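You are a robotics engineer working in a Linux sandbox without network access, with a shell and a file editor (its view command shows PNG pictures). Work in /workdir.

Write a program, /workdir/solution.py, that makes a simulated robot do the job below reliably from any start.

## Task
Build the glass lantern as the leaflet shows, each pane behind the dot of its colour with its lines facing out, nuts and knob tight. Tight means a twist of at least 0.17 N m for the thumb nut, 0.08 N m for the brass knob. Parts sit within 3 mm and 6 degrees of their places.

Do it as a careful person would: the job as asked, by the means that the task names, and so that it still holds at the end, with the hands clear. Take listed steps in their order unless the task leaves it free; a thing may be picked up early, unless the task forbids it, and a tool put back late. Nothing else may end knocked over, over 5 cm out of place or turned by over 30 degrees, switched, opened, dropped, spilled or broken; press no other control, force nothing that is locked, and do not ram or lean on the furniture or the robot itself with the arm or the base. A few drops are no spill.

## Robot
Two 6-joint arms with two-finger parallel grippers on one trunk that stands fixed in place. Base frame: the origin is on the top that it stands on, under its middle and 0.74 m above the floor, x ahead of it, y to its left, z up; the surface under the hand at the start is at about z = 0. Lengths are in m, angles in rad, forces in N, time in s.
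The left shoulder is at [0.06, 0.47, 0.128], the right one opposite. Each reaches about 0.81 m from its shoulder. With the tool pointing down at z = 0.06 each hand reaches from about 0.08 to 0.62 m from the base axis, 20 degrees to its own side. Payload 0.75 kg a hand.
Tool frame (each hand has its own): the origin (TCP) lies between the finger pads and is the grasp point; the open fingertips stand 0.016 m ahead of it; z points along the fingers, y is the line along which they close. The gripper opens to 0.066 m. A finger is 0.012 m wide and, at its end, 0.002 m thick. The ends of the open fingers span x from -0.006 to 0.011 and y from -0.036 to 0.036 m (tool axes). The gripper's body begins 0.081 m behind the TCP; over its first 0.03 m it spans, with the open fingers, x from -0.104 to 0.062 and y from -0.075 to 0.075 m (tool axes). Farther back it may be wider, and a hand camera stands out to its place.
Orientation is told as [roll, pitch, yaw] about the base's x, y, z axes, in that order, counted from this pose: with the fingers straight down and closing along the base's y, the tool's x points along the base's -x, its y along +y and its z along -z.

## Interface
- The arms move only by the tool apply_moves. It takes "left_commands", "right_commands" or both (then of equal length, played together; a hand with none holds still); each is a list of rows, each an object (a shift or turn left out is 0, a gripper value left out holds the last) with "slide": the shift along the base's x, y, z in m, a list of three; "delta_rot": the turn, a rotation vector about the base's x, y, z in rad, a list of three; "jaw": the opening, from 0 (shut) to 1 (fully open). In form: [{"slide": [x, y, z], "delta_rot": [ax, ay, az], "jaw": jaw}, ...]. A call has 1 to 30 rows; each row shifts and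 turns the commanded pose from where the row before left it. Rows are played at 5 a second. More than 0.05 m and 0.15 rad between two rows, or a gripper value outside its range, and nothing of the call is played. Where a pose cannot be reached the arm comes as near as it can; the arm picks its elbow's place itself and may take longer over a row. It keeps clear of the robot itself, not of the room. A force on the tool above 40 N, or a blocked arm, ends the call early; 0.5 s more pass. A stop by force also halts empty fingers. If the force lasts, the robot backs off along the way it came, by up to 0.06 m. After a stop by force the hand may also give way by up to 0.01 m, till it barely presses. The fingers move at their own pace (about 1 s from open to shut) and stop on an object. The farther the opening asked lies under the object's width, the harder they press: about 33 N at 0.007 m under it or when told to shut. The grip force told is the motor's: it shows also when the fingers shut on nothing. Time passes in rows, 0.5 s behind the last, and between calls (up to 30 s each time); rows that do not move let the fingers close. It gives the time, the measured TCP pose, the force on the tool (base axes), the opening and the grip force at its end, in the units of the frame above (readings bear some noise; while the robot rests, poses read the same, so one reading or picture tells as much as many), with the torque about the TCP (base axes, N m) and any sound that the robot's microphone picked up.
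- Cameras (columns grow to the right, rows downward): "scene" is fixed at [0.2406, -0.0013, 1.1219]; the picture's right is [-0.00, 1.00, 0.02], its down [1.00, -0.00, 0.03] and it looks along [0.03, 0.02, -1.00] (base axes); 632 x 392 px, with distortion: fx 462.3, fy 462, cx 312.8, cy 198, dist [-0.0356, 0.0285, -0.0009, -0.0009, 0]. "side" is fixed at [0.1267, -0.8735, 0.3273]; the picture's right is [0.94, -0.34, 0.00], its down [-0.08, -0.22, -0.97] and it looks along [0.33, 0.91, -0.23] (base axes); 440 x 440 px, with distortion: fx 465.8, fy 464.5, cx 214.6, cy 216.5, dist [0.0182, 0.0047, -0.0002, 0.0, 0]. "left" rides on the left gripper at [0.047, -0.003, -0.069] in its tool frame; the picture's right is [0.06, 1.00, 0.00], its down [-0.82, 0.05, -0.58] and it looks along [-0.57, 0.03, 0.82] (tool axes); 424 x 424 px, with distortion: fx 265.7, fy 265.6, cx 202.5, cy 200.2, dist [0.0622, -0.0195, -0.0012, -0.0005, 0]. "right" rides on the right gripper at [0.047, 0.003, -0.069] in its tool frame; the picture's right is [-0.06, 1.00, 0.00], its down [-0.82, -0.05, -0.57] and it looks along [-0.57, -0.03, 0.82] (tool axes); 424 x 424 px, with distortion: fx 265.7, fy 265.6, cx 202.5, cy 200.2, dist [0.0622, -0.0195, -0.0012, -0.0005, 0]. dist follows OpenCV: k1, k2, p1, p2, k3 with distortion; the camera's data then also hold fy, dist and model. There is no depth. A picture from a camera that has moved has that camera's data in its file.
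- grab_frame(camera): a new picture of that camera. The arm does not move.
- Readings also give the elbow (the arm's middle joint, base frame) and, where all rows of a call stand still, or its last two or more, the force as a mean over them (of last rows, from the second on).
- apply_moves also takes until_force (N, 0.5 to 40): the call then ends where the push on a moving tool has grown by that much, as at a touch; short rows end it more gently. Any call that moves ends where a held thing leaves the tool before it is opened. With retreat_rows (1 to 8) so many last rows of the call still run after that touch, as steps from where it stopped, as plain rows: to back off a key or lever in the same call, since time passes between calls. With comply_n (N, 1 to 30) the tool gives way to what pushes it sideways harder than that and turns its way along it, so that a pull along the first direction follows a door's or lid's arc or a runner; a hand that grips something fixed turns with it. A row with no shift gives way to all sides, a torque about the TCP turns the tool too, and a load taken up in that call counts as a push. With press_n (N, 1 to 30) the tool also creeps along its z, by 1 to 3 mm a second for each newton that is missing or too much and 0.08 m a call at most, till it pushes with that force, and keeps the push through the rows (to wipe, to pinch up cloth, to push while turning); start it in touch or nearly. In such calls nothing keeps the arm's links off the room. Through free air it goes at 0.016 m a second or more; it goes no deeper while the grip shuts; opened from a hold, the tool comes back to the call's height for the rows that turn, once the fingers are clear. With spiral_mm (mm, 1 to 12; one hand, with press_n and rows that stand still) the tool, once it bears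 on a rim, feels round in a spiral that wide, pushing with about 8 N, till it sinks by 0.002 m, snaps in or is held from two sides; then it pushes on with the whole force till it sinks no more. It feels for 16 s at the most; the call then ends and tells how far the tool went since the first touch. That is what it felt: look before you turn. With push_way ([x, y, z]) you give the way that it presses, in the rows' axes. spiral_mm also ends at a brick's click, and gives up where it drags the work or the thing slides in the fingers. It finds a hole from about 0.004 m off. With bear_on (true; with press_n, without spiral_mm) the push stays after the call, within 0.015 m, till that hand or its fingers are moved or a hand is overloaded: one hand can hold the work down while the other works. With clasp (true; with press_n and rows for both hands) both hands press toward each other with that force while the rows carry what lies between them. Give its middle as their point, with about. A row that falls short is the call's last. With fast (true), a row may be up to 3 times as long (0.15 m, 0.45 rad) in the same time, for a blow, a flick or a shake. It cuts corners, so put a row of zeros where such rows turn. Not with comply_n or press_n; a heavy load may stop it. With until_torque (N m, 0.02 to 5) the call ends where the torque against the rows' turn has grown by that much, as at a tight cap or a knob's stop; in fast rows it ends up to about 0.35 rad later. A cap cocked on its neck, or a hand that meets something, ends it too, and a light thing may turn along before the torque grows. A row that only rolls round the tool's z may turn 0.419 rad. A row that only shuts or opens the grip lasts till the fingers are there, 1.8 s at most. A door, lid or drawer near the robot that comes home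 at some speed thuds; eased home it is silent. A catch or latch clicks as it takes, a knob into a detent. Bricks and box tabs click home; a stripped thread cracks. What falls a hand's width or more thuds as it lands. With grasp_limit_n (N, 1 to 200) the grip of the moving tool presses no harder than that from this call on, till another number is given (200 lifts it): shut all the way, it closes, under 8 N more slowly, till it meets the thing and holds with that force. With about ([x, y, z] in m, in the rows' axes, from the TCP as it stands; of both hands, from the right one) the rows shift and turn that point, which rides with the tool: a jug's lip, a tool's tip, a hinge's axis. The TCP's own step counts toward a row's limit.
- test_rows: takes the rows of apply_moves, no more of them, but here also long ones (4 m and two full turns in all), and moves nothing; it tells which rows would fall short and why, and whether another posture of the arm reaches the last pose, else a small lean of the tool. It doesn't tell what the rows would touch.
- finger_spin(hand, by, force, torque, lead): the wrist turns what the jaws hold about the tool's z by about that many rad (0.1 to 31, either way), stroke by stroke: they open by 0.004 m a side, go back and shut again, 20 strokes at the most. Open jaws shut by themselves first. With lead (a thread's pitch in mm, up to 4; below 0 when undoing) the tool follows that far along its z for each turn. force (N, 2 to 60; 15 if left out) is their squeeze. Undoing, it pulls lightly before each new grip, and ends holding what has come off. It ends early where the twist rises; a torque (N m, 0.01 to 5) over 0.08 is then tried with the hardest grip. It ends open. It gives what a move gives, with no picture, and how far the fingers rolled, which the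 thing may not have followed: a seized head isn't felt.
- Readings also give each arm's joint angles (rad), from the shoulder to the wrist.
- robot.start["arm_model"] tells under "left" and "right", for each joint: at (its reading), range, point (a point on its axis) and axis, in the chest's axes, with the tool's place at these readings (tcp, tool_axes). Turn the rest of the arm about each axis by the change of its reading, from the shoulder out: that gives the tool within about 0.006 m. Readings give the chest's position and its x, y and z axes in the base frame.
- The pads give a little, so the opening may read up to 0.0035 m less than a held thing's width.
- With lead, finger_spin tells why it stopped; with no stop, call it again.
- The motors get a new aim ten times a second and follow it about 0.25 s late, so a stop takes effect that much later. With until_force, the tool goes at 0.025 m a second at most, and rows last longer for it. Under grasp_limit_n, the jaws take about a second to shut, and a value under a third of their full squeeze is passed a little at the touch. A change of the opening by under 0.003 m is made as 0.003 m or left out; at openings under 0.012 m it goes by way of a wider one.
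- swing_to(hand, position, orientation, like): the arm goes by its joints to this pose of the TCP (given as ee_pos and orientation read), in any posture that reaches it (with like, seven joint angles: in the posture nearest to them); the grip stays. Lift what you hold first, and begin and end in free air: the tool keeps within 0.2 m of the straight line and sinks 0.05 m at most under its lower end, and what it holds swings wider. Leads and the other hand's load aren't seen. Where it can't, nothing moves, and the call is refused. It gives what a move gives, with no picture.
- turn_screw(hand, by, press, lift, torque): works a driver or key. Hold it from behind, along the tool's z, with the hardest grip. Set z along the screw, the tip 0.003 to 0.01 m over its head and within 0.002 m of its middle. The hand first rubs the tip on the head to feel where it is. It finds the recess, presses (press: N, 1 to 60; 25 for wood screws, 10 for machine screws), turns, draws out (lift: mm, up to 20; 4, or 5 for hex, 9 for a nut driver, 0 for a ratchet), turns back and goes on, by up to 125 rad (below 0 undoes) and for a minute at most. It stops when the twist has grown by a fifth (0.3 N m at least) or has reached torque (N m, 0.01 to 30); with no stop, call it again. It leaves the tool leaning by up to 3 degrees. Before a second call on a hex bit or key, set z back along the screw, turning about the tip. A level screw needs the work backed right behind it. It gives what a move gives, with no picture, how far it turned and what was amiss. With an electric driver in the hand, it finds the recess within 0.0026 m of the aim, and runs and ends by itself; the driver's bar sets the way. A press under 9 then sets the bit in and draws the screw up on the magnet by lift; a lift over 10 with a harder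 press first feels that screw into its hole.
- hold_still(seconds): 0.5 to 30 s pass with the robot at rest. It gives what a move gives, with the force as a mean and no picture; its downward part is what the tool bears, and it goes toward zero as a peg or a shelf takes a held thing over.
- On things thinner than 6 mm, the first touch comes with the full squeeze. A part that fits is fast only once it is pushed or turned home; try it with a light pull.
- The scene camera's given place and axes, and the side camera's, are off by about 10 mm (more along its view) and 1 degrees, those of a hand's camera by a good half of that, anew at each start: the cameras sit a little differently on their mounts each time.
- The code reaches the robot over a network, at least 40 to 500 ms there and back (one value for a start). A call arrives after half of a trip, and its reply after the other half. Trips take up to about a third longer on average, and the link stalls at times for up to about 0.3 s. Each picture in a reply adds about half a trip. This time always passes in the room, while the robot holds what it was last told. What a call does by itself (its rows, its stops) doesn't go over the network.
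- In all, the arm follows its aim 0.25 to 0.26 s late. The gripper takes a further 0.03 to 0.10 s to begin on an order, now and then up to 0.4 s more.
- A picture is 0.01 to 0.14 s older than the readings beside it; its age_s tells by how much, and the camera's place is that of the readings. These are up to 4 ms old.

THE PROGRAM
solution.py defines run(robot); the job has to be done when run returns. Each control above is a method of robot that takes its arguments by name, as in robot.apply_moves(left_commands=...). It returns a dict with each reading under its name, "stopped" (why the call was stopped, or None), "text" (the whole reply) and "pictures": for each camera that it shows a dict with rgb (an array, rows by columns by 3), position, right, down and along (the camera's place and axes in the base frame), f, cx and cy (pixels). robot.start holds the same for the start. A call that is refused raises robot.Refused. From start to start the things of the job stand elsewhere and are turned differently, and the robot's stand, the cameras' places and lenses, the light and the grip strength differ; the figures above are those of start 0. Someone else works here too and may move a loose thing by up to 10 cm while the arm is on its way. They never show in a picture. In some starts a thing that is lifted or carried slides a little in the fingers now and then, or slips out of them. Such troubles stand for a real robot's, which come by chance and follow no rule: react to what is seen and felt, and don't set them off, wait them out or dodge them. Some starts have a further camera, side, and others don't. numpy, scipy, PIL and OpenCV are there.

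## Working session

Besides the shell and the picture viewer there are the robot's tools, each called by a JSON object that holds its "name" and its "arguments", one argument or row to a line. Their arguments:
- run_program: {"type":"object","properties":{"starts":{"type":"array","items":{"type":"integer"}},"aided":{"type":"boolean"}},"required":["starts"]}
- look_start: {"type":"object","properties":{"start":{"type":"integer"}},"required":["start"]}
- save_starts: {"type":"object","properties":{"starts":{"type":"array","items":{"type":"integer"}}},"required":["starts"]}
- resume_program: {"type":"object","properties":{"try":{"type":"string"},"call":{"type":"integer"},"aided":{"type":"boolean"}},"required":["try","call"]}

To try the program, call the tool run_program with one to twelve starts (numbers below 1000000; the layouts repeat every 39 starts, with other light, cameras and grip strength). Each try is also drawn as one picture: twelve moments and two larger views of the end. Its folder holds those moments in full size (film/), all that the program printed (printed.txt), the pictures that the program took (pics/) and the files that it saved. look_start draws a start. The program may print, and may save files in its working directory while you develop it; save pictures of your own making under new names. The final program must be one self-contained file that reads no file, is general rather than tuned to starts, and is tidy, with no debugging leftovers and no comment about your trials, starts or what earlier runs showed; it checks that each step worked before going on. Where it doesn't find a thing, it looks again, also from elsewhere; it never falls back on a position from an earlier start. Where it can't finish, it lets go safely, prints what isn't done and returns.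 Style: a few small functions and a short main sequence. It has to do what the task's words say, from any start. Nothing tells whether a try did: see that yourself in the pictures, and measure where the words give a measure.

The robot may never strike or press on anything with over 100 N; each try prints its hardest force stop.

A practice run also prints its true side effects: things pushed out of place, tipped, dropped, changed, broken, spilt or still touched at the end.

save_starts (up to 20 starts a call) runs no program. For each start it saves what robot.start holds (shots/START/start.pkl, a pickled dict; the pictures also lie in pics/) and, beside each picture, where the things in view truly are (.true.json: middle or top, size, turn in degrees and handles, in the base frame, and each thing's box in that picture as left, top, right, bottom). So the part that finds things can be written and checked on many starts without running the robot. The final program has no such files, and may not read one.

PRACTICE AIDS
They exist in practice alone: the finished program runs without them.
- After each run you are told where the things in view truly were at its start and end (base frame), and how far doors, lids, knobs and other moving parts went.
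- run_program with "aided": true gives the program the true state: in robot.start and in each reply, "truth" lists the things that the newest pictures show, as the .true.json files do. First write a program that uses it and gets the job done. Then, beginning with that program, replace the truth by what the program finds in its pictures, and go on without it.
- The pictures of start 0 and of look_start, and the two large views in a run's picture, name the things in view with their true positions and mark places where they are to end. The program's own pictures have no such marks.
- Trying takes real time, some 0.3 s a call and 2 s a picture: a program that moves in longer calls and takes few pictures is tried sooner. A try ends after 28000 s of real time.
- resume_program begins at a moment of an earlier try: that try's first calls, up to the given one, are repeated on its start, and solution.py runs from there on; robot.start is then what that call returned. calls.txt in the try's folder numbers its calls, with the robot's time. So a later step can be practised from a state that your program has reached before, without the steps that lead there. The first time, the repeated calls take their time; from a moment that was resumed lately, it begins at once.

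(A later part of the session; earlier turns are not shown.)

```bash
cd /workdir && cat src/e_calibrate.py src/f_bench.py src/h_handle.py
```

```text
# ---------------------------------------------------------------- looking and calibrating

def hand_view(arm, picture):
    """The view of a hand's camera, at its true pose."""
    view = View(picture)
    view.told, view.reading = view.pose, arm.reading
    arm.q = arm.joints(view.told @ inv(arm.bracket))
    arm.carry_along()
    view.pose = arm.tcp @ arm.mount
    view.blinds = fingers(arm.tcp, arm.opening)
    return view


def snap(arm):
    return hand_view(arm, arm.robot.grab_frame(camera=arm.side)["pictures"][arm.side])


def viewpoint(arm, target, azimuth, lean, distance):
    """A tool pose whose camera has the target in the clear part of its picture."""
    axes = tool_axes(azimuth, lean)
    eye = target - distance * axes @ [-np.sin(0.35), 0, np.cos(0.35)]
    return arm.within_reach(pose(eye - axes @ arm.mount[:3, 3], axes), target)


def match_readings(arm):
    """Finds the camera's bracket and the steady shift between the readings and the places told with pictures."""
    views = [view for view, _, _ in arm.sightings]
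    terms = np.vstack([np.c_[view.reading[:3, :3], np.eye(3)] for view in views] + [0.1 * np.eye(6)[3:]])
    sums = np.concatenate([(view.told - view.reading)[:3, 3] for view in views] + [np.zeros(3)])
    place, arm.shift = np.linalg.lstsq(terms, sums, rcond=None)[0].reshape(2, 3)
    axes = Rotation.from_matrix([(inv(view.reading) @ view.told)[:3, :3] for view in views]).mean()
    arm.bracket = pose(place, axes.as_matrix())


def calibrate(arms, base):
    """Solves for the joint offsets, the cameras' mounts and the base's pose from all sightings of the base."""
    start = upright(base.pose[:3, 3] * [1, 1, 0], bearing(base.pose[:3, 0]))
    spread = np.r_[0.05, 0.05, 0.2, np.tile([0.03] * 6 + [0.005] * 3 + [0.01] * 3, len(arms))]
    sightings = [[(arm.joints(view.told @ inv(arm.bracket)), seen, weight) for view, seen, weight in arm.sightings]
                 for arm in arms]

    def unpack(x):
        return start @ upright([x[0], x[1], 0], x[2]), x[3:].reshape(-1, 2, 6)

    def misfit(x):
        T, errors = unpack(x)
        return np.concatenate([x / spread] + [
            weight @ six_of(inv(arm.forward(q + offsets) @ arm.bracket @ motion(shift) @ seen) @ T)
            for arm, (offsets, shift), own in zip(arms, errors, sightings) for q, seen, weight in own])

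    base.pose, errors = unpack(least_squares(misfit, 0 * spread, x_scale=spread, loss="soft_l1", f_scale=2).x)
    for arm, (offsets, shift) in zip(arms, errors):
        arm.offsets, arm.mount = offsets, arm.bracket @ motion(shift)


def record_sighting(arm, view, T, information):
    floor = np.diag([2e-4] * 3 + [5e-4] * 3) ** 2
    arm.sightings.append((view, inv(view.pose) @ T, np.linalg.cholesky(inv(inv(information) + floor)).T))
    match_readings(arm)


# ---------------------------------------------------------------- the bench

LOW_THINGS = Solid([(x, y, z) for x in (-0.1, 0.9) for y in (-0.9, 0.9) for z in (0, 0.05)])


class Bench:
    """The arms, and all that is known to stand on the table."""

    def __init__(self, robot):
        self.robot = robot
        self.arms = [Arm(robot, "left"), Arm(robot, "right")]
        self.base = None
        self.parts = []
        self.fixtures = [lathe([(0.046, 0), (0.046, 0.05)]), lathe([(0.022, 0), (0.022, 0.6)])]
        self.fixtures += [lathe([(0.105, 0), (0.105, 0.1)], arm.shoulder * [1, 1, 0]) for arm in self.arms]

    def obstacles(self, *without):
        return self.fixtures + solids_of(part for part in self.parts if part not in without)

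    def loose(self, kind):
        return [part for part in self.parts if part.kind == kind and not part.seated]

    def seated(self, kind):
        return [part for part in self.parts if part.kind == kind and part.seated]

    def shift_base(self, T):
        change = T @ inv(self.base.pose)
        for part in self.parts:
            if part.seated:
                part.pose = change @ part.pose


def load_of(arm, T, opening):
    """The hand and what it holds, at a pose."""
    held = [solid.at(T @ arm.grip) for solid in arm.held.shape.solids] if arm.held else []
    return hand(T, opening) + held


def park_pose(arm):
    return pose(arm.shoulder * [1, 1.17, 0] + [0.19, 0, 0.28], tool_axes(0.0))


def route(bench, arm, goal):
    """Corners of a way to the goal that rises, crosses over everything and comes down."""
    obstacles, start, ways = bench.obstacles(arm.held) + [LOW_THINGS], arm.tcp, []
    for pull, height in itertools.product((0, 0.25, 0.5), (0.1, 0.15, 0.19, 0.23, 0.27, 0.31)):
        corners = [arm.within_reach(lifted(T, max(0, height - T[2, 3]))) for T in (start, goal)]
        if pull:
            middle = arm.line(*corners)
            middle = middle[len(middle) // 2]
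            corners.insert(1, pose(pull * (park_pose(arm) - middle)[:3, 3] * [1, 1, 0]) @ middle)
        path = [T for pair in zip(corners, corners[1:]) for T in arm.line(*pair)]
        room = 0.03
        for T in path:
            room = gap(load_of(arm, T, OPEN), obstacles, room) if arm.reaches(T) else -1
            if room < 0:
                break
        ways.append((room, corners))
        if room > 0.022:
            break
    room, corners = max(ways, key=lambda way: round(way[0] / 0.003))
    if room < 0:
        raise Trouble("no free way for the %s arm" % arm.side)
    return corners + [goal]


def travel(bench, arm, goal, **options):
    for other in bench.arms:
        if other is not arm and apart(other.tcp, park_pose(other)) > 0.05:
            other.go(*route(bench, other, park_pose(other)))
    arm.go(*route(bench, arm, goal), **options)


# ---------------------------------------------------------------- taking and setting down

Handling = collections.namedtuple("Handling", "width spare height force turns play")
HANDLING = {
    "cup": Handling(0.05, 0.006, 0.041, 20, 0, 0.001),
    "candle": Handling(0.04, 0.012, 0.054, 20, 0, 0.001),
    "post": Handling(0.024, 0.014, 0.1, 26, 1, 0.0008),
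    "pane": Handling(0.006, 0.012, 0.096, 26, 1, 0.0005),
    "ring": Handling(0.0613, 0.0047, 0.014, 33, 6, 0.0008),
    "nut": Handling(0.025, 0.014, 0.019, 20, 0, 0.0008),
    "cap": Handling(0.052, 0.014, 0.032, 26, 0, 0.0008),
    "knob": Handling(0.025, 0.014, 0.024, 20, 0, 0.0008),
}
Plan = collections.namedtuple("Plan", "arm hold seat")
FIXED = 1e-5


def holds(part):
    """Tool poses in the part's frame by which it can be taken, each with how awkward it is."""
    height = HANDLING[part.kind].height * Z
    if part.kind == "ring":
        return [(0, pose(0.0574 * heading(k * SIXTH) + height, tool_axes(k * SIXTH + side * np.pi / 2)))
                for k in range(6) for side in (1, -1)]
    azimuths = np.arange(0, 2 * np.pi, np.pi if part.kind == "pane" else np.pi / 12)
    leans = np.arange(-4, 5) * 0.12 if part.kind in ("post", "pane") else (0,)
    return [(abs(lean) + 2 * max(0, lean - 0.24), pose(height, tool_axes(azimuth, tipping(azimuth, lean))))
            for azimuth in azimuths for lean in leans]


def strain(arm, T, rise):
    """How hard it is for an arm to bring its tool straight down to a pose from a height above it."""
    top = lifted(T, rise)
    excess = norm(arm.wrist(top)) - WRIST_REACH
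    if excess > 0.02 or not arm.reaches(T) or not arm.reaches(arm.within_reach(top)):
        return np.inf
    twist = np.abs(arm.joints(T)[[3, 5]] - arm.offsets[[3, 5]])
    return 20 * max(0, excess + 0.012) + 0.02 * twist.sum() + 2 * max(0, twist[1] - 2.6)


def crowding(bench, part, T, opening):
    room = gap(hand(T, opening), bench.obstacles(part), 0.015)
    return np.inf if room < 0.001 else 40 * (0.015 - room)


def plan(bench, part, seats, rise, arms=None):
    """The easiest way for one arm to take a part and to set it on one of the seats, or None."""
    handling, options, best, known = HANDLING[part.kind], [], (np.inf, None), {}
    for arm, (index, (awkward, hold)) in itertools.product(arms or bench.arms, enumerate(holds(part))):
        cost = awkward + strain(arm, part.pose @ hold, 0.03)
        if cost < np.inf:
            options += [(cost + strain(arm, seat @ hold, rise), index, Plan(arm, hold, seat)) for seat in seats]
    for cost, index, way in sorted(options, key=lambda option: option[0]):
        if cost >= best[0]:
            break
        if index not in known:
            known[index] = crowding(bench, part, part.pose @ way.hold, min(OPEN, handling.width + 0.022))
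        if cost + known[index] < best[0]:
            cost += known[index] + crowding(bench, part, way.seat @ way.hold, handling.width + handling.spare)
            best = min(best, (cost, way), key=lambda option: option[0])
    return best[1]


def refit(bench, view, part, freedom, frame=None, reach=(0, 0, 0), starts=()):
    """The pose that fits the view best, of those near the part's own and within reach of the starts."""
    others = solids_of(other for other in bench.parts if other is not part)
    best = fit([view], part.shape, part.pose, freedom, frame, (5, 3, 2, 2), others)[:2]
    if best[1] < 0.85:
        for T in [T for start in starts for T in scan([view], part.shape, start, reach, others, 3)]:
            T, share, _ = fit([view], part.shape, T, freedom, frame, (5, 3, 2, 2), others)
            if share > best[1] + 0.08:
                best = T, share - 0.04
    return best


def see_standing(bench, view, part, reach=0.004):
    """Corrects the pose of a part that stands upright; gives the share of its outline that was found."""
    freedom = [0.003] * 3 + [FIXED, FIXED, 0.1 if HANDLING[part.kind].turns else FIXED]
    part.pose, share = refit(bench, view, part, freedom, None, [reach, reach, min(reach, 0.006)], [part.pose])
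    return share


def see_held(bench, view, arm, error=0.001):
    """Corrects the pose of the part in the fingers; gives the share of its outline that was found."""
    part, tcp = arm.held, arm.tcp
    turn = 25 * error if part.kind in ("post", "ring") else 3 * error if part.kind == "pane" else FIXED
    frame = pose(tcp[:3, 3], part.pose[:3, :3] @ rot(Z * bearing(arm.grip[1, :3])))
    starts = [turned_about(part.pose, tcp[:3, 3], angle * tcp[:3, 1]) for angle in (0, -0.06, 0.06)]
    freedom = [error / 2, error, error, 15 * error, 6 * error, turn]
    part.pose, share = refit(bench, view, part, freedom, frame, [0.003, 0.003, 0.008], starts)
    arm.grip = inv(tcp) @ part.pose
    return share


def see_base(bench, view):
    T, share = refit(bench, view, bench.base, [0.002, 0.002, 0.001, FIXED, FIXED, 0.01])
    bench.shift_base(T)
    return share


def take(bench, part, way):
    """Grips a part, lifts it clear and measures how it sits in the fingers."""
    arm, handling = way.arm, HANDLING[part.kind]
    travel(bench, arm, arm.within_reach(lifted(part.pose @ way.hold, 0.05)), opening=min(OPEN, handling.width + 0.022))
    see_standing(bench, snap(arm), part, 0.015)
    for height in (0.022, 0, 0, 0):
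        arm.go(arm.within_reach(lifted(part.pose @ way.hold, height)), stride=0.01, learn=0.5)
        see_standing(bench, snap(arm), part)
        if norm((part.pose @ way.hold - arm.tcp)[:3, 3]) < 0.002:
            break
    arm.jaws(0, handling.force)
    if abs(arm.opening - handling.width + 0.0015) > 0.004:
        raise Trouble("the fingers missed the " + part.kind)
    arm.held, arm.grip = part, inv(arm.tcp) @ part.pose
    arm.grip[1, 3] = inv(way.hold)[1, 3]
    start = arm.tcp
    arm.go(arm.within_reach(lifted(start, 0.03)), arm.within_reach(lifted(start, 0.06)), stride=0.012)
    see_held(bench, snap(arm), arm, 0.002)


def carrying(arm, seat, height, entry):
    """The tool pose that has the held part over its seat, tipped about the mouth of its guide if out of reach."""
    return arm.within_reach(lifted(seat, height) @ inv(arm.grip), carry(seat, min(height, entry) * Z + max(0, entry - height) * Z))


def offset_of(part, seat):
    """Where a part's origin is in the frame of its seat, and how far it is turned."""
    local = inv(seat) @ part.pose
    turns = HANDLING[part.kind].turns
    return local[:3, 3], wrap(bearing(local[:3, 0]), 2 * np.pi / turns) if turns else 0.0


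LEVER = {"pane": 0.029, "ring": ROD_CIRCLE, "post": 0.015}
PROBES = [np.zeros(3)] * 2 + [r * heading(a) for r in (1, 2) for a in np.array([1, 3, 0, 2, 0.5, 2.5, 1.5, 3.5]) * np.pi / 2]


def line_up(bench, arm, locate, entry, probe):
    """Brings the held part just over the mouth of its guide, till the picture shows it there."""
    part, play = arm.held, HANDLING[arm.held.kind].play
    for attempt in range(12):
        seat = locate(None) @ pose(probe)
        arm.go(carrying(arm, seat, entry + 0.012, entry), carrying(arm, seat, entry + 0.004, entry), stride=0.004, learn=0.45)
        view = snap(arm)
        see_held(bench, view, arm)
        seat = locate(view) @ pose(probe)
        shift, turn = offset_of(part, seat)
        miss = norm(shift[:2] * ([0.6, 1] if part.kind == "pane" else 1)) + 0.5 * abs(turn) * LEVER.get(part.kind, 0)
        if miss < play * (1 + attempt / 8):
            break
    return seat


def sink(arm, depth, stride=0.002):
    """Lowers the tool from where it is, with no sideways correction."""
    start = arm.tcp
    steps = np.linspace(0, depth, 2 + int(depth / stride))[1:]
    if not arm.follow([lifted(start, -step) for step in steps], learn=0):
        raise Trouble(arm.reply["stopped"])


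def insert(bench, arm, locate, entry):
    """Finds the mouth of the guide with the held part, and lowers the part to its seat."""
    part = arm.held
    travel(bench, arm, carrying(arm, locate(None), entry + 0.025, entry))
    view = snap(arm)
    see_held(bench, view, arm)
    locate(view)
    for probe in PROBES:
        seat = line_up(bench, arm, locate, entry, probe * HANDLING[part.kind].play * 1.4)
        sink(arm, offset_of(part, seat)[0][2] - entry + 0.009)
        see_held(bench, snap(arm), arm)
        if offset_of(part, seat)[0][2] < entry - 0.0035:
            break
    else:
        raise Trouble("the %s does not go in" % part.kind)
    seat = locate(None)
    for extra in (0.002, 0.006, 0.012):
        height = offset_of(part, seat)[0][2]
        arm.follow([carrying(arm, seat, h, entry) for h in np.linspace(height - 0.003, -extra, 4 + int(abs(height) / 0.005))], learn=0)
        see_held(bench, snap(arm), arm)
        if offset_of(part, seat)[0][2] < 0.0015:
            return


def let_go(arm):
    handling = HANDLING[arm.held.kind]
    arm.held = None
    arm.jaws(handling.width + handling.spare)
    start = arm.tcp
    arm.go(arm.within_reach(lifted(start, 0.02)), arm.within_reach(lifted(start, 0.045)), stride=0.012)
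```

```bash
cd /workdir && cat src/g_find.py
```

```text
# ---------------------------------------------------------------- finding things

CELL = 0.002
CELLS = np.dstack(np.meshgrid(np.arange(-0.03, 0.82, CELL), np.arange(-0.64, 0.64, CELL), [0.0], indexing="ij"))
Look = collections.namedtuple("Look", "count levels top radius tint share")
LOOKS = {
    "base": Look(1, [0], 0.017, BASE_RADIUS, (-0.12, -0.2, -0.8), 0.6),
    "ring": Look(1, [0.016], RING_HEIGHT, 0.088, (0.15, -0.05, -0.8), 0.4),
    "post": Look(6, [0.014], POST_HEIGHT, 0.012, (0.19, -0.03, -1.15), 0.62),
    "pane": Look(6, [0.012], PANE_HEIGHT, 0.003, None, 0.47),
    "cap": Look(1, [0], 0.0075, 0.034, (0.55, 0.3, -0.6), 0.55),
    "candle": Look(1, [0], 0.0485, 0.02, (-0.13, -0.19, 0.2), 0.5),
    "cup": Look(1, [0], 0.032, 0.0235, (-0.06, -0.09, -0.14), 0.33),
    "nut": Look(3, [0, 0.014], 0.012, 0.0125, (0.05, 0.4, -0.15), 0.55),
    "knob": Look(1, [0], 0.02, 0.0125, (0.09, 0.45, -0.35), 0.55),
}
HUES = {"red": -0.1, "orange": 0.95, "yellow": 1.55, "green": 2.2, "blue": -2.05, "purple": -1.2}
LEAFLET = (0.19, 0.42, 0.21)


def wood_tint(view):
    """The tint of the table top in a view: that of the brighter half of what it shows at table level."""
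    cells = CELLS[20:260:4, 20:-20:4].reshape(-1, 3)
    uv = view.project(cells[view.shows(cells)])
    if len(uv) < 20:
        uv = np.argwhere(view.unhidden[::8, ::8] > 0.9)[:, ::-1] * 8
    tints = tint_of(sample(view.image, uv[None])[0])
    return np.median(tints[tints[:, 2] >= np.median(tints[:, 2])], axis=0)


class Survey:
    """Views from above, laid over each other on level planes: what is at a plane's height comes out sharp."""

    def __init__(self, views):
        self.views, self.layers = views, {}
        for view in views:
            view.wood = wood_tint(view)

    def from_above(self, height):
        """For each view: its picture on the plane, and how well it sees each cell."""
        cells = cv2.resize(CELLS, None, fx=0.2, fy=0.2, interpolation=cv2.INTER_AREA) + height * Z
        for view in self.views:
            ray = view.pose[:3, 3] - cells
            weight = 0.09 * ray[..., 2] ** 4 / norm(ray, axis=2) ** 6
            maps = cv2.resize(np.dstack([view.project(cells), weight]).astype(np.float32), CELLS.shape[1::-1])
            yield view, sample(view.image, maps), maps[..., 2] * sample(view.unhidden, maps).clip(0, 1)

    def layer(self, height):
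        """The mean grain and the mean tint, against the wood's, on a plane."""
        if height not in self.layers:
            total, weights = 0, 0.02
            for view, image, weight in self.from_above(height):
                total = total + np.dstack([grain_of(image, 0.3), tint_of(image) - view.wood]) * weight[..., None]
                weights = weights + weight
            self.layers[height] = np.split(total / weights[..., None], [2], axis=2)
        return self.layers[height]

    def covered(self):
        """The cells where the views agree that something other than the bare table is seen."""
        odd, weights = 0, 0.002
        for view, image, weight in self.from_above(0.004):
            red, green, bright = np.moveaxis(cv2.GaussianBlur(tint_of(image) - view.wood, (0, 0), 1), -1, 0)
            odd = odd + weight * ((abs(red - 0.25 * green) > 0.06) | (abs(green - 0.1) > 0.27) | (bright < -0.8))
            weights = weights + weight
        return odd > 0.6 * weights

    def nearest(self, point, count):
        """The views that show a point best."""
        views = [view for view in self.views if view.shows(point[None])[0]]
        return sorted(views, key=lambda view: norm((view.pose[:3, 3] - point) * [1.5, 1.5, 1]))[:count]

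    def tints(self, points, others=()):
        """The tints of some neighbouring points in each of the nearest views."""
        views = [view for view in self.nearest(points.mean(0), 9) if view.shows(points, others).all()][:5]
        return np.array([tint_of(sample(view.image, view.project(points)[None])[0]) - view.wood for view in views])


def votes(grain, outline, yaws=(0,)):
    """For each cell, how much of a level outline lies on edges when its origin is there, and at which yaw."""
    size, maps = int(norm(outline[:, :2], axis=1).max() / CELL) + 2, []
    for yaw in yaws:
        kernels = np.zeros((2, 2 * size + 1, 2 * size + 1), np.float32)
        points, normals = (outline[:, i:i + 3] @ rot(Z * yaw).T for i in (0, 6))
        for (x, y, _), (nx, ny, _) in zip((points / CELL).round().astype(int) + size, normals):
            kernels[:, x, y] += np.array([ny * ny - nx * nx, 2 * nx * ny]) / len(outline)
        maps.append(sum(cv2.filter2D(grain[..., i].copy(), -1, kernels[i], borderType=cv2.BORDER_CONSTANT) for i in (0, 1)))
    return np.max(maps, axis=0), np.array(yaws)[np.argmax(maps, axis=0)]


def disc_mean(image, radius):
    disc = cv2.getStructuringElement(cv2.MORPH_ELLIPSE, (2 * int(radius / CELL) + 1,) * 2).astype(np.float32)
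    return cv2.filter2D(image, -1, disc / disc.sum())


def peaks(score, count):
    spots = np.argwhere(score == ndimage.maximum_filter(score, 17))
    return [tuple(spot) for spot in spots[np.argsort(-score[tuple(spots.T)])[:count]]]


def proposals(survey, kind, count):
    """Likely poses of a kind of part, the likeliest first, each with its score."""
    look, found = LOOKS[kind], []
    for level in look.levels:
        grain, tint = survey.layer(level + look.top)
        if kind == "pane":
            top = np.vstack([segment(side * Y - 0.028 * X, side * Y + 0.028 * X, Y, 28) for side in (0.003, -0.003)])
            score, yaw = votes(grain, top, np.arange(0, np.pi, np.pi / 30))
            score += 0.4 * norm(disc_mean(tint, 0.002)[..., :2], axis=2).clip(0, 0.7)
        else:
            score, yaw = votes(grain, circle(look.radius, 0, 120))
            score -= norm((disc_mean(tint, 0.8 * look.radius) - look.tint) * [1, 0.7, 0.4], axis=2)
        found += [(score[spot], upright(CELLS[spot] + level * Z, yaw[spot])) for spot in peaks(score, count)]
    return sorted(found, key=lambda pair: -pair[0])[:count]


def has_hole(survey, T, top):
    """Whether the middle of a brass part's top is much darker than the rest of it."""
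    spots = np.vstack([circle(r, top, 8)[:, :3] for r in (0.0007, 0.002, 0.0035, 0.007)])
    brightness = survey.tints(carry(T, spots))[..., 2]
    return np.median(np.median(brightness[:, 24:], axis=1) - brightness[:, :24].min(1)) > 0.55


def examine(survey, kind, T):
    """Fits a part to the nearest views; gives its pose and the share of its outline that they show."""
    look, shape, turns = LOOKS[kind], SHAPES[kind], HANDLING[kind].turns
    views = survey.nearest(carry(T, look.top * Z), 4)
    if not views:
        return T, 0
    yaws = {"post": np.arange(12) * np.pi / 6, "ring": np.arange(20) * SIXTH / 20}.get(kind, [0])
    freedom = [0.003, 0.003, 0.002, FIXED, FIXED, 0.2 if turns else FIXED]
    T = max((fit(views, shape, T @ upright(0 * Z, yaw), freedom, spans=(4, 3, 2)) for yaw in yaws), key=lambda x: x[1])[0]
    if kind in ("nut", "knob") and has_hole(survey, T, look.top) != (kind == "nut"):
        return T, 0
    return T, np.mean([fit([view], shape, T, [0.0015] * 3 + [FIXED] * 3, spans=(3, 2, 2))[1] for view in views])


def find_parts(bench, survey, kind, count, without=()):
    """Up to so many parts of a kind that stand where nothing else is known to be."""
    look, found = LOOKS[kind], []
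    for score, T in proposals(survey, kind, 3 * look.count + 6):
        top = carry(T, look.top * Z)
        if score > -0.05 and all(solid.distance(top) > 0.004 for solid in bench.obstacles(*without)):
            if apart(T, bench.base.pose) > BASE_RADIUS or kind in ("post", "pane"):
                T, share = examine(survey, kind, T)
                found += [(share + score / 2, T)] if share > look.share else []
    parts = []
    for _, T in sorted(found, key=lambda pair: -pair[0]):
        if all(apart(T, part.pose) > 0.02 for part in parts):
            parts.append(Part(kind, T))
    return parts[:count]


def name_colours(tints, names):
    """Gives each of the tints another of the names, by its hue."""
    misfit = [[abs(wrap(bearing(tint) - HUES[name])) ** 2 for name in names] for tint in tints]
    return [names[index] for index in linear_sum_assignment(misfit)[1]]


def lines_on(survey, T, others):
    """How clearly thin upright lines show near the top of the face that looks along a pane's y axis."""
    points = carry(T, np.dstack(np.meshgrid(np.arange(-0.023, 0.0231, 0.001), [0.003], np.arange(0.08, 0.094, 0.002), indexing="ij")).reshape(47, 3, -1).transpose(0, 2, 1))
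    seen = []
    for view in survey.views:
        eye = carry(inv(T), view.pose[:3, 3]) - 0.087 * Z
        if eye[1] > 0.25 * norm(eye) and view.shows(points[::4].reshape(-1, 3), others).all():
            profile = np.log(sample(view.image, view.project(points)).clip(0) + 20).mean((1, 2))
            ridges = np.abs(profile - ndimage.median_filter(profile, 11, mode="nearest"))
            seen.append((eye[1] ** 0.5 / norm(eye) ** 1.5, np.sort(ridges)[-5:].mean()))
    return np.mean([ridge for _, ridge in sorted(seen)[-3:]]) if seen else np.nan


def read_panes(survey, panes, names):
    """Names the panes' colours, and turns each pose so that its y axis leaves the lined face."""
    tops = segment([-0.02, 0, PANE_HEIGHT], [0.02, 0, PANE_HEIGHT], Y, 9)[:, :3]
    tints = [np.median(survey.tints(carry(pane.pose, tops)), axis=(0, 1)) for pane in panes]
    half_turn, leads = upright(0 * Z, np.pi), []
    for pane, colour in zip(panes, name_colours(tints, names)):
        others = solids_of(other for other in panes if other is not pane)
        front, back = (lines_on(survey, T, others) + 0.01 for T in (pane.pose, pane.pose @ half_turn))
        pane.colour = colour
        leads.append(np.nan_to_num(np.log(front / back)).clip(-1, 1) * pane.pose[:3, 1])
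    for pane, lead in zip(panes, leads):
        if (lead + 0.7 * np.mean(leads, axis=0)) @ pane.pose[:3, 1] < 0:
            pane.pose = pane.pose @ half_turn
    return leads


def read_dots(survey, base):
    spot = circle(0.003, BASE_TOP, 6)[:, :3]
    tints = [np.median(survey.tints(carry(base.pose, spot + 0.08 * heading(k * SIXTH))), axis=(0, 1)) for k in range(6)]
    return name_colours(tints, COLOURS)


def rod_lengths(survey, base):
    """For each rod, how clearly it goes on above the height of the short ones."""
    scores = np.zeros(6)
    for view, k in itertools.product(survey.views, range(6)):
        stretch = Shape(lambda eye: flanks([(0.003, 0.134), (0.003, 0.141)], eye, 4, at=RODS[k]))
        _, uv, normal, _ = outline_in(view, stretch, base.pose)
        for (u, v), (nx, ny) in zip(uv.round().astype(int), normal):
            scores[k] += view.grain[v, u] @ [nx * nx - ny * ny, 2 * nx * ny]
    return scores


def find_wall(survey):
    """The wall behind the table: the last long straight edge across it."""
    edge = np.vstack([segment(0.25 * side * Y, 0.52 * side * Y, X, 100) for side in (1, -1)])
    score, yaw = (values[:, len(CELLS[0]) // 2] for values in votes(survey.layer(0)[0], edge, np.arange(-4, 5) * 0.007))
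    row = np.argmax(score * (CELLS[:, 0, 0] > 0.62))
    return box((0, 0.1), (-1, 1), (0, 0.7)).at(upright(CELLS[row, 0, 0] * X, yaw[row]))


def find_leaflet(survey):
    """The leaflet's stand, a tent whose foot is a rectangle of white card."""
    depth, width, height = LEAFLET
    grain, tint = survey.layer(0)
    foot = np.vstack([segment(-width / 2 * Y, width / 2 * Y, X, 200)] + [
        segment(side * Y, side * Y + depth * X, Y, 80) for side in (width / 2, -width / 2)])
    score, yaw = votes(grain, foot, np.arange(-0.3, 0.301, 0.015))
    card = cv2.boxFilter((tint[..., 1] < -0.15) * (tint[..., 2] > -0.6) * 1.0, -1, (int(width / CELL), 40), anchor=(-1, 0))
    spot = peaks(score + 0.5 * card, 1)[0]
    tent = Solid([(x, y, z) for x, z in ((0, 0), (depth, 0), (0.65 * depth, height)) for y in (-width / 2, width / 2)])
    return tent.at(upright(CELLS[spot], yaw[spot]))


def find_clutter(bench, survey):
    """Low prisms over whatever else covers the table: the holders, and things that are no part of the job."""
    mask = survey.covered()
    for solid in bench.fixtures + solids_of(part for part in bench.parts if part.pose[2, 3] < 0.006):
        mask[mask] = solid.distance(CELLS[mask] + solid.points[:, 2].min() * Z + 0.001 * Z) > 0.01
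    mask = cv2.morphologyEx(mask.astype(np.uint8), cv2.MORPH_OPEN, np.ones((7, 7), np.uint8))
    mask[:, np.abs(CELLS[0, :, 1]) > 0.54] = 0
    prisms = []
    for contour in cv2.findContours(mask, cv2.RETR_EXTERNAL, cv2.CHAIN_APPROX_SIMPLE)[0]:
        columns, rows = cv2.approxPolyDP(cv2.convexHull(contour), 1, True)[:, 0].T
        if cv2.contourArea(contour) > 120:
            prisms.append(Solid(np.vstack([CELLS[rows, columns], CELLS[rows, columns] + 0.025 * Z])))
    return prisms
```

```bash
cd /workdir && cat dev/hooks.py dev/common.py dev/trace.py dev/y1.py dev/y2.py dev/mk.py
```

```text
# ================================================================ DEV
import pickle, base64, traceback, time, copy, zlib
np.set_printoptions(precision=4, suppress=True, linewidth=170)
LOG = []; REPLIES = []; CALLS = [0]
MM = np.array([1e3, 1e3, 1e3, 57.3, 57.3, 57.3])


class Proxy:
    def __init__(s, robot):
        s._r = robot; s.start = robot.start; s.Refused = robot.Refused

    def __getattr__(s, name):
        if name.startswith('__'): raise AttributeError(name)
        f = getattr(s._r, name)

        def call(**kw):
            r = f(**kw); CALLS[0] += 1
            q = dict(r); q['pictures'] = {k: dict(p, rgb=cv2.imencode('.png', p['rgb'])[1]) for k, p in (r.get('pictures') or {}).items()}
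            REPLIES.append((CALLS[0], name, kw, q))
            if r.get('stopped'): print('  [%d] STOP' % CALLS[0], name, r['stopped'])
            return r
        return call


def note(kind, **kw):
    LOG.append(dict(kind=kind, call=CALLS[0], **kw))


def dump(robot):
    pickle.dump(dict(log=LOG, replies=REPLIES, start=dict(robot.start)), open('log.pkl', 'wb'))


def truth(robot, word):
    return [(np.array(t['centre']), np.radians(t['yaw']), t['name']) for t in robot.start['truth'] if word in t['name']]


class _P(pickle.Pickler):
    def persistent_id(s, o):
        if isinstance(o, Proxy): return 'robot'
        if isinstance(o, type) and o.__name__ in ('Arm', 'Part', 'View', 'Bench', 'Solid', 'Shape') and globals().get(o.__name__) is o: return 'class ' + o.__name__
        if isinstance(o, np.ndarray) and o.size > 20000: return 'none'
        return None


def checkpoint(name, state):
    import io
    f = io.BytesIO(); _P(f).dump(state); note('checkpoint', name=name, blob=zlib.compress(f.getvalue()))
    print('== checkpoint', name, 'call', CALLS[0])


def restore(robot, blob):
    import io
    u = pickle.Unpickler(io.BytesIO(zlib.decompress(blob)))
    u.persistent_load = lambda k: robot if k == 'robot' else None if k == 'none' else globals()[k[6:]]
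    return u.load()


def coarse_shift(view, shape, T, rad=45):
    points, uv, n, change = outline_in(view, shape, T)
    G = cv2.GaussianBlur(view.image.max(2), (0, 0), 1.5)
    gx, gy = cv2.Sobel(G, cv2.CV_32F, 1, 0), cv2.Sobel(G, cv2.CV_32F, 0, 1); m = np.hypot(gx, gy) + 40
    gx, gy = np.pad(gx / m, rad), np.pad(gy / m, rad); S = np.zeros((2 * rad + 1,) * 2)
    for (x, y), nn, sg in zip(uv.round().astype(int), n, change):
        d = gx[y:y + 2 * rad + 1, x:x + 2 * rad + 1] * nn[0] + gy[y:y + 2 * rad + 1, x:x + 2 * rad + 1] * nn[1]
        S += d * sg if sg else .5 * np.abs(d)
    y, x = np.unravel_index(S.argmax(), S.shape); c = uv.mean(0); a, b = view.rays(np.array([c, c + [x - rad, y - rad]]))
    return turned_about(T, view.pose[:3, 3], np.cross(a / norm(a), b / norm(b)))


def park(arm):
    p = arm.shoulder * [1, 1, 0] + [.19, .08 * np.sign(arm.shoulder[1]), .28]
    arm.go(arm.within_reach(pose(arm.tcp[:3, 3] * [1, 1, 0] + Z * max(.24, arm.tcp[2, 3]), arm.tcp[:3, :3])), pose(p, tool_axes(0.)))


def shot(arm, tag, **kw):
    v = snap(arm); note('view', tag=tag, side=arm.side, q=arm.q, pose=v.pose, tcp=arm.tcp, opening=arm.opening, **kw); return v


def err(G, T):
    return (np.r_[T[:3, 3] - G[:3, 3], six_of(T @ inv(G))[3:]] * MM).round(2)


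def force(a):
    return np.round(a.reply[a.side + '_ft_force'], 1)


VIEWS = [(0, 0, .3, .30), (0, 0, .6, .36), (1.4, 0, .3, .28), (-1.4, 0, .3, .28), (0, 0, 0, .25), (2.6, 0, .6, .28), (.7, 1.2, .45, .27), (-.7, -1.2, .45, .27)]


def cal_arm(arms, a, base, views=VIEWS):
    out = []
    for az, tw, lean, d in views:
        t = base.pose[:3, 3] + Z * .02; r = a.radial(t)
        G = viewpoint(a, t, r + az, tipping(r + tw, lean), d)
        if G[2, 3] < .175: G = a.within_reach(lifted(G, .175 - G[2, 3]))
        if not a.reaches(G): print('skip', az, tw, lean); continue
        a.go(G); v = shot(a, 'base')
        T = coarse_shift(v, base.shape, base.pose)
        T, share, H = fit([v], base.shape, T, [.02] * 3 + [.1] * 3)
        out.append('%.2f/%.1f' % (share, norm(six_of(inv(base.pose) @ T)[:3]) * 1e3))
        if share > .5: record_sighting(a, v, T, H); calibrate(arms, base)
    print(a.side, *out)


def run(robot):
    robot = Proxy(robot)
    try: main(robot)
    except Exception: traceback.print_exc(file=__import__('sys').stdout)
    dump(robot)


import sys as _sys
_snap, _refit, _line_up, _plan, _sink = snap, refit, line_up, plan, sink


def snap(arm):
    v = _snap(arm); note('view', tag=_sys._getframe(1).f_code.co_name, side=arm.side, q=arm.q, pose=v.pose, tcp=arm.tcp, opening=arm.opening); v.entry = LOG[-1]
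    return v


def refit(bench, view, part, *a):
    T, share = _refit(bench, view, part, *a); tag = _sys._getframe(1).f_code.co_name[4:] + '/' + _sys._getframe(2).f_code.co_name
    note('fit', tag=tag, what=part.kind, T0=part.pose, T=T, share=share, view=view.entry, parts=[(p.kind, p.pose) for p in bench.parts if p is not part])
    print('  %d fit %s %s %.2f' % (CALLS[0], tag, part.kind, share), *err(part.pose, T).round(1))
    return T, share


def line_up(bench, arm, locate, entry, probe):
    seat = _line_up(bench, arm, locate, entry, probe); s, t = offset_of(arm.held, seat)
    print('  %d LINED probe' % CALLS[0], (probe * 1e3).round(1), 'off', ((s - Z * entry) * 1e3).round(2), 'turn %.1f' % np.degrees(t), 'tilt', err(seat, arm.held.pose)[3:5], force(arm))
    return seat


def plan(bench, part, seats, rise, arms=None):
    t = time.time(); w = _plan(bench, part, seats, rise, arms)
    if w: print('%d PLAN %s %s %s lean %.2f q5 %.2f -> %.2f  (%.1fs)' % (CALLS[0], part.kind, part.colour or '', w.arm.side, w.hold[2, 0], w.arm.joints(part.pose @ w.hold)[5], w.arm.joints(w.seat @ w.hold)[5], time.time() - t))
    else: print('no plan', part.kind)
    return w


def aided_bench(robot):
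    b = Bench(robot)
    c, yaw, _ = truth(robot, 'base')[0]
    b.base = Part('base', upright(c * [1, 1, 0], yaw - np.pi / 2)); b.parts.append(b.base)
    for c, yaw, n in truth(robot, 'post'): b.parts.append(Part('post', upright(c - Z * .053, yaw + np.pi)))
    for c, yaw, n in truth(robot, 'pane'): b.parts.append(Part('pane', upright(c - Z * .05, yaw + np.pi), n.split()[0]))
    for c, yaw, n in truth(robot, 'cup'): b.parts.append(Part('cup', upright(c * [1, 1, 0])))
    for c, yaw, n in truth(robot, 'votive'): b.parts.append(Part('candle', upright(c * [1, 1, 0])))
    for c, yaw, n in truth(robot, 'top ring'): b.parts.append(Part('ring', upright(c - Z * .004, yaw - np.pi / 2)))
    b.fixtures += [box((.70, .9), (-1, 1), (0, 1)), Solid([(x, y, z) for x, z in ((.49, 0), (.7, 0), (.62, .21)) for y in (-.25, .2)])]
    return b


def on_base(bench, local):
    def locate(view):
        if view: see_base(bench, view)
        return bench.base.pose @ local
    return locate


def put(bench, part, local, entry):
    seats = [bench.base.pose @ local @ upright(np.zeros(3), a) for a in np.arange(0, 2 * np.pi - .01, 2 * np.pi / (HANDLING[part.kind].turns or 24))]
    way = plan(bench, part, seats, entry + .012)
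    take(bench, part, way)
    locate = on_base(bench, inv(bench.base.pose) @ way.seat)
    insert(bench, way.arm, locate, entry)
    s, t = offset_of(part, locate(None)); print('  down', (s * 1e3).round(1), '%.1f' % np.degrees(t), force(way.arm))
    let_go(way.arm); part.seated = True; part.pose = locate(None)
    v = snap(way.arm); see_base(bench, v); see_standing(bench, v, part)
    s, t = offset_of(part, locate(None)); print('RESULT', part.kind, (s * 1e3).round(1), '%.1f' % np.degrees(t))


def main(robot):
    if 'BLOB' in globals():
        bench = restore(robot, BLOB); bench.robot = robot
        for a in bench.arms: a.robot = robot
    else:
        bench = aided_bench(robot)
        for a in bench.arms: park(a)
        for a in bench.arms:
            cal_arm(bench.arms, a, bench.base); park(a)
        checkpoint('cal', bench)
    for part in bench.loose('cup'): put(bench, part, pose(Z * .02), .005)
    for part in bench.loose('candle'): put(bench, part, pose(Z * .0255), .0265)
    checkpoint('candle', bench)
    for part in bench.loose('post'):
        k = len(bench.seated('post'))
        put(bench, part, upright(RODS[k] + Z * BASE_TOP, (k + 3.5) * SIXTH), ROD_TOPS[k] - BASE_TOP)
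    checkpoint('posts', bench)
    for part in bench.loose('pane'):
        k = COLOURS.index(part.colour)
        put(bench, part, upright(PANE_CIRCLE * heading(k * SIXTH) + Z * RAIL_TOP, k * SIXTH - np.pi / 2), BASE_TOP + POST_HEIGHT - RAIL_TOP)
    checkpoint('panes', bench)
    for part in bench.loose('ring'): put(bench, part, pose(Z * .126), .017)
    checkpoint('ring', bench)
    for a in bench.arms: travel(bench, a, park_pose(a))


def survey_poses(arm):
    inward = -np.sign(arm.shoulder[1])
    fan = inward * np.radians([76, 50, 24, -2])
    stations = [(0.42, 0, a) for a in fan] + [(0.2, 0, a) for a in fan[::-1]] + [(0.47, 2.5, a) for a in fan]
    return [arm.within_reach(pose(arm.shoulder * [1, 1, 0] + r * heading(a) + 0.29 * Z, tool_axes(a + inward * turn)))
            for r, turn, a in stations]


def main(robot):
    b = Bench(robot)
    c, yaw, _ = truth(robot, 'base')[0]
    b.base = Part('base', upright(c * [1, 1, 0], yaw - np.pi / 2)); b.parts.append(b.base)
    for a in b.arms: park(a)
    for a in b.arms:
        for T in survey_poses(a)[:2]:
            a.go(T); shot(a, 'first')
        cal_arm(b.arms, a, b.base); park(a)
    for a in b.arms:
        for T in survey_poses(a):
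            if not a.reaches(T): print('unreachable', a.joints(T)); continue
            a.go(T); shot(a, 'survey')
        park(a)
    note('cal', base=b.base.pose, cal=[(a.offsets, a.mount, a.bracket) for a in b.arms])
    print(err(upright(c * [1, 1, 0], yaw - np.pi / 2), b.base.pose))
"usage: mk.py RUN checkpoint  -> writes tmp/blob.py"
import sys,pickle,base64
G=pickle.load(open('runs/%s/log.pkl'%sys.argv[1],'rb'))
e=[e for e in G['log'] if e['kind']=='checkpoint' and e['name']==sys.argv[2]][-1]
open('tmp/blob.py','w').write('\n\nBLOB=base64.b64decode(%r); CALLS[0]=%d\n'%(base64.b64encode(e['blob']),e['call']));print('resume at call',e['call'])
```

```bash
cd /workdir && cat dev/lab.py tools.py tmp/a.py; ls runs/020_start7 runs/021_start1; tail -5 runs/020_start7/calls.txt
```

```text
import pickle, glob, numpy as np, cv2, sys
import solution as s
from solution import *
from tools import *
np.set_printoptions(precision=4, suppress=True, linewidth=170)
MM = np.array([1e3, 1e3, 1e3, 57.3, 57.3, 57.3])
class Run:
    def __init__(r, d):
        G = pickle.load(open(glob.glob(f'runs/{d}*/log.pkl')[0] if not d.endswith('.pkl') else d, 'rb')) if 'start' not in d else pickle.load(open(f'runs/{d}/log.pkl','rb'))
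        r.log = G['log']; r.start = G['start']; r.replies = {n: (name, kw, q) for n, name, kw, q in G['replies']}
    def picture(r, call):
        p = dict(list(r.replies[call][2]['pictures'].values())[0]); p['rgb'] = cv2.imdecode(p['rgb'], 1); return p
    def notes(r, kind, **kw): return [e for e in r.log if e['kind'] == kind and all(e.get(k) == v for k, v in kw.items())]
def canvas(v, sc=2, gamma=.7):
    return cv2.resize((255 * (v.image[..., ::-1].clip(0,255) / 255.) ** gamma).astype(np.uint8), None, fx=sc, fy=sc, interpolation=cv2.INTER_CUBIC)
def dots(im, uv, sc=2, col=(0, 255, 0), r=.9):
    for p in uv:
        if np.all(np.abs(p) < 2000): cv2.circle(im, tuple(int(x) for x in ((p + .5) * sc - .5) * 16), int(16*r), col, -1, cv2.LINE_AA, 4)
    return im
def overlay(v, shape, T, sc=2, im=None, col=(0,255,0)):
    return dots(canvas(v, sc) if im is None else im, outline_in(v, shape, T)[1], sc, col)
def zoom(v, centre, half, size=400, gamma=.7, marks=()):
    c = v.project(np.array(centre)); k = size / (2 * half)
    A = np.array([[k, 0, size / 2 - k * c[0]], [0, k, size / 2 - k * c[1]]])
    im = cv2.warpAffine((255 * (v.image[..., ::-1].clip(0,255) / 255.) ** gamma).astype(np.uint8), A, (size, size), flags=cv2.INTER_CUBIC)
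    for uv, col in zip(marks, [(0,255,0),(255,0,255),(255,255,0)]):
        for p in uv @ A[:, :2].T + A[:, 2]:
            if np.all(np.abs(p) < 2000): cv2.circle(im, tuple(int(x) for x in p * 16), 18, col, -1, cv2.LINE_AA, 4)
    return im
def Vw(r,e):
    v=View(r.picture(e['call']));v.pose=e['pose'];v.blinds=fingers(e['tcp'],e['opening']);return v
def showfits(r,F,size=300,cols=5,out='tmp/m1.png',half=None):
    ims=[];labs=[]
    for f in F:
        v=Vw(r,f['view']);p=Part(f['what'],f['T']);o=solids_of([Part(*x) for x in f['parts']]);uv=outline_in(v,p.shape,p.pose,o)[1]
        al=outline_in(v,p.shape,p.pose)[1] if len(uv)<3 else uv
        lo,hi=(al.min(0),al.max(0)) if len(al) else (np.zeros(2),np.ones(2)*424);c=(lo+hi)/2;P=v.pose[:3,3]+v.rays(c[None])[0]*.1
        ims.append(zoom(v,P,half or max((hi-lo).max()*.62,25),size,marks=[uv]));labs.append('%d %s %s'%(f['call'],f['tag'],f['what']))
    montage(ims,out,cols,labels=labs)
def survey_views(r):
    cal=r.notes('cal')[0]
    class R: start=r.start
    b=Bench(R)
    for a,(o,m,br) in zip(b.arms,cal['cal']): a.offsets,a.mount,a.bracket=o,m,br
    b.base=Part('base',cal['base']); b.parts.append(b.base)
    V={}
    for e in r.notes('view'):
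        v=View(r.picture(e['call'])); a=b.arms[e['side']=='right']; v.told=v.pose; v.arm=a; v.raw=e['pose']
        tcp=a.forward(a.joints(v.told@inv(a.bracket))+a.offsets); v.pose=tcp@a.mount; v.blinds=fingers(tcp,e['opening']); v.call=e['call']
        V.setdefault(e['tag'],[]).append(v)
    return b,V
import cv2, numpy as np, glob, json, pickle
def montage(files, out, cols=3, scale=1.0, crop=None, labels=None):
    ims=[]
    for i,f in enumerate(files):
        im=cv2.imread(f) if isinstance(f,str) else f.copy()
        if crop: im=im[crop[1]:crop[3],crop[0]:crop[2]]
        if scale!=1: im=cv2.resize(im,None,fx=scale,fy=scale,interpolation=cv2.INTER_CUBIC if scale>1 else cv2.INTER_AREA)
        im=np.ascontiguousarray(im)
        lab=labels[i] if labels else (f.split('/')[-1] if isinstance(f,str) else str(i))
        cv2.putText(im,str(lab),(3,14),0,0.5,(0,0,0),3); cv2.putText(im,str(lab),(3,14),0,0.5,(0,255,255),1)
        ims.append(im)
    h=max(i.shape[0] for i in ims); w=max(i.shape[1] for i in ims)
    rows=(len(ims)+cols-1)//cols
    M=np.zeros((rows*h,cols*w,3),np.uint8)
    for k,im in enumerate(ims):
        r,c=divmod(k,cols); M[r*h:r*h+im.shape[0],c*w:c*w+im.shape[1]]=im
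    cv2.imwrite(out,M)
def plot(series, out, w=900,h=420, cols=2):
    """series: list of (title, [(x,y),...])"""
    ims=[]
    C=[(255,0,0),(0,0,255),(0,150,0),(0,140,255),(200,0,200),(0,0,0),(150,150,0)]
    for title,S in series:
        im=np.full((h,w,3),255,np.uint8)
        X=np.concatenate([np.asarray(s[0],float) for s in S]);Y=np.concatenate([np.asarray(s[1],float) for s in S])
        x0,x1,y0,y1=X.min(),X.max()+1e-9,Y.min(),Y.max()+1e-9
        fx=lambda x:(50+(np.asarray(x)-x0)/(x1-x0)*(w-70)).astype(int); fy=lambda y:(h-25-(np.asarray(y)-y0)/(y1-y0)*(h-50)).astype(int)
        def ticks(a,b):
            s=10**np.floor(np.log10((b-a)/5)); s*=min(k for k in(1,2,5,10) if (b-a)/(s*k)<=10)
            return np.arange(np.ceil(a/s),np.floor(b/s)+1)*s
        for t in ticks(x0,x1): cv2.line(im,(int(fx(t)),20),(int(fx(t)),h-20),(225,225,225)); cv2.putText(im,'%g'%round(t,6),(int(fx(t))-10,h-6),0,0.4,(0,0,0))
        for t in ticks(y0,y1): cv2.line(im,(45,int(fy(t))),(w-15,int(fy(t))),(225,225,225)); cv2.putText(im,'%g'%round(t,6),(2,int(fy(t))+4),0,0.4,(0,0,0))
        for k,s in enumerate(S):
            P=np.c_[fx(s[0]),fy(s[1])].astype(np.int32)
            if len(s)<3: cv2.polylines(im,[P],False,C[k%7],1,cv2.LINE_AA)
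            for p in P: cv2.circle(im,(int(p[0]),int(p[1])),2,C[k%7],-1)
        cv2.putText(im,title,(60,14),0,0.5,(0,0,0)); ims.append(im)
    montage(ims,out,cols,labels=[' ']*len(ims))
from dev.lab import *
import time
class RR: pass
ims=[];labs=[]
def px(p): return ((p[...,1::-1]-CELLS[0,0,1::-1])/CELL).round().astype(np.int32)
for n in (1,2,4,10,16,25,27,34):
    r=Run('021_start%d'%n); b,V=survey_views(r); RR.start=r.start;t=time.time()
    S=Survey(V['survey']+V['base']); print('== start',n)
    b.fixtures+=[find_wall(S),find_leaflet(S)]
    print(read_dots(S,b.base),rod_lengths(Survey(V['base']),b.base).round(),'wall',b.fixtures[-2].points[:,0].min().round(3))
    for kind,look in LOOKS.items():
        if kind=='base': continue
        P=find_parts(b,S,kind,look.count); b.parts+=P
        tr=truth(RR,{'ring':'top ring','candle':'votive'}.get(kind,kind))
        if kind=='pane': leads=read_panes(S,P,COLOURS); print('leads',[round(l[1],2) for l in leads])
        out=[]
        for p in P:
            m=[x for x in tr if norm((x[0]-p.pose[:3,3])[:2])<.016]
            if not tr: out.append('(%d,%d,%d)'%tuple(p.pose[:3,3]*1000))
            elif not m: out.append('FALSE')
            elif kind in('post','pane','ring'): out.append('%d'%np.degrees(wrap(bearing(p.pose[:3,0])-m[0][1]-(np.pi if kind!='ring' else -np.pi/2),SIXTH if kind=='ring' else 2*np.pi))+('' if kind!='pane' or m[0][2].startswith(p.colour) else 'WRONG'))
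            else: out.append('ok')
        print(kind,*out,'MISSING' if len(P)<look.count else '',end='; ')
    cl=find_clutter(b,S); print(time.time()-t)
    im=(np.exp(S.layer(0)[1][...,2])*170).clip(0,255).astype(np.uint8);im=np.dstack([im]*3)
    for sol,col in [(x,(0,0,255)) for x in b.fixtures]+[(x,(255,0,0)) for x in cl]+[(x,(0,255,0)) for x in solids_of(b.parts)]:
        cv2.polylines(im,[cv2.convexHull(px(sol.points))],True,col)
    ims.append(im);labs.append(n)
montage(ims,'tmp/m1.png',2,labels=labs)
runs/020_start7:
calls.txt
film
film.png
log.pkl
pics
printed.txt
solution.py

runs/021_start1:
calls.txt
film
film.png
log.pkl
pics
printed.txt
solution.py
451 842.3 s apply_moves
452 844.8 s apply_moves
453 845.1 s grab_frame
454 850.3 s apply_moves
455 852.0 s apply_moves
```

View /workdir/start0/pics/000_scene.png

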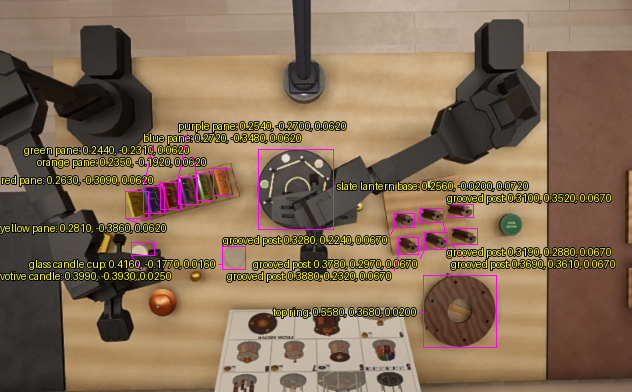

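```bash
cd /workdir && ls runs/020_start7/film && grep -n "checkpoint" runs/020_start7/printed.txt; wc -l runs/020_start7/calls.txt; head -3 runs/020_start7/calls.txt; cat shots/7/pics/000_scene.true.json | head -40
```

```text
00_0s.png
01_44s.png
02_70s.png
03_109s.png
04_143s.png
05_215s.png
06_268s.png
07_375s.png
08_469s.png
09_643s.png
10_755s.png
11_852s.png
1:== checkpoint candle call 85
148:== checkpoint posts call 262
273:== checkpoint panes call 422
298:== checkpoint ring call 453
455 runs/020_start7/calls.txt
1 4.8 s apply_moves
2 7.2 s apply_moves
3 11.6 s apply_moves
{"time_s": 0.0, "things": [{"name": "slate lantern base", "centre": [0.198, -0.024, 0.072], "size": [0.19, 0.19, 0.143], "yaw": -84.0, "tilt": 0, "foot_top_z": [0.0, 0.143], "box": [277, 145, 327, 204]}, {"name": "grooved post", "centre": [0.219, 0.276, 0.067], "size": [0.024, 0.024, 0.106], "yaw": 29.0, "tilt": 0, "foot_top_z": [0.014, 0.12], "box": [377, 138, 390, 155]}, {"name": "grooved post", "centre": [0.25, 0.219, 0.067], "size": [0.024, 0.024, 0.106], "yaw": 29.0, "tilt": 0, "foot_top_z": [0.014, 0.12], "box": [366, 152, 379, 168]}, {"name": "grooved post", "centre": [0.281, 0.162, 0.067], "size": [0.024, 0.024, 0.106], "yaw": 29.0, "tilt": 0, "foot_top_z": [0.014, 0.12], "box": [356, 167, 368, 182]}, {"name": "grooved post", "centre": [0.272, 0.305, 0.067], "size": [0.024, 0.024, 0.106], "yaw": 29.0, "tilt": 0, "foot_top_z": [0.014, 0.12], "box": [390, 148, 405, 164]}, {"name": "grooved post", "centre": [0.303, 0.248, 0.067], "size": [0.024, 0.024, 0.106], "yaw": 29.0, "tilt": 0, "foot_top_z": [0.014, 0.12], "box": [379, 163, 393, 177]}, {"name": "grooved post", "centre": [0.334, 0.191, 0.067], "size": [0.024, 0.024, 0.106], "yaw": 29.0, "tilt": 0, "foot_top_z": [0.014, 0.12], "box":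 [370, 177, 382, 191]}, {"name": "red pane", "centre": [0.211, -0.326, 0.062], "size": [0.058, 0.006, 0.1], "yaw": -166.0, "tilt": 0, "foot_top_z": [0.012, 0.112], "box": [213, 201, 231, 220]}, {"name": "orange pane", "centre": [0.181, -0.21, 0.062], "size": [0.058, 0.006, 0.1], "yaw": -166.0, "tilt": 0, "foot_top_z": [0.012, 0.112], "box": [243, 179, 258, 200]}, {"name": "yellow pane", "centre": [0.23, -0.404, 0.062], "size": [0.058, 0.006, 0.1], "yaw": -166.0, "tilt": 0, "foot_top_z": [0.012, 0.112], "box": [192, 216, 212, 233]}, {"name": "green pane", "centre": [0.191, -0.248, 0.062], "size": [0.058, 0.006, 0.1], "yaw": -166.0, "tilt": 0, "foot_top_z": [0.012, 0.112], "box": [233, 186, 249, 206]}, {"name": "blue pane", "centre": [0.221, -0.365, 0.062], "size": [0.058, 0.006, 0.1], "yaw": -166.0, "tilt": 0, "foot_top_z": [0.012, 0.112], "box": [203, 208, 222, 227]}, {"name": "purple pane", "centre": [0.201, -0.287, 0.062], "size": [0.058, 0.006, 0.1], "yaw": -166.0, "tilt": 0, "foot_top_z": [0.012, 0.112], "box": [223, 194, 240, 213]}, {"name": "glass candle cup", "centre": [0.432, 0.037, 0.016], "size": [0.05, 0.05, 0.032], "yaw": 122.0, "tilt": 0, "foot_top_z": [0.0, 0.032], "box": [337, 222, 353, 237]}, {"name": "votive candle", "centre": [0.599, -0.449, 0.025], "size": [0.04, 0.039, 0.05], "yaw": -63.0, "tilt": 0, "foot_top_z": [0.0, 0.05], "box": [224, 327, 239, 342]}, {"name": "top ring", "centre": [0.558, 0.256, 0.02], "size": [0.176, 0.176, 0.008], "yaw": -96.0, "tilt": 0, "foot_top_z": [0.016, 0.024], "box": [392, 213, 442, 264]}]}
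```

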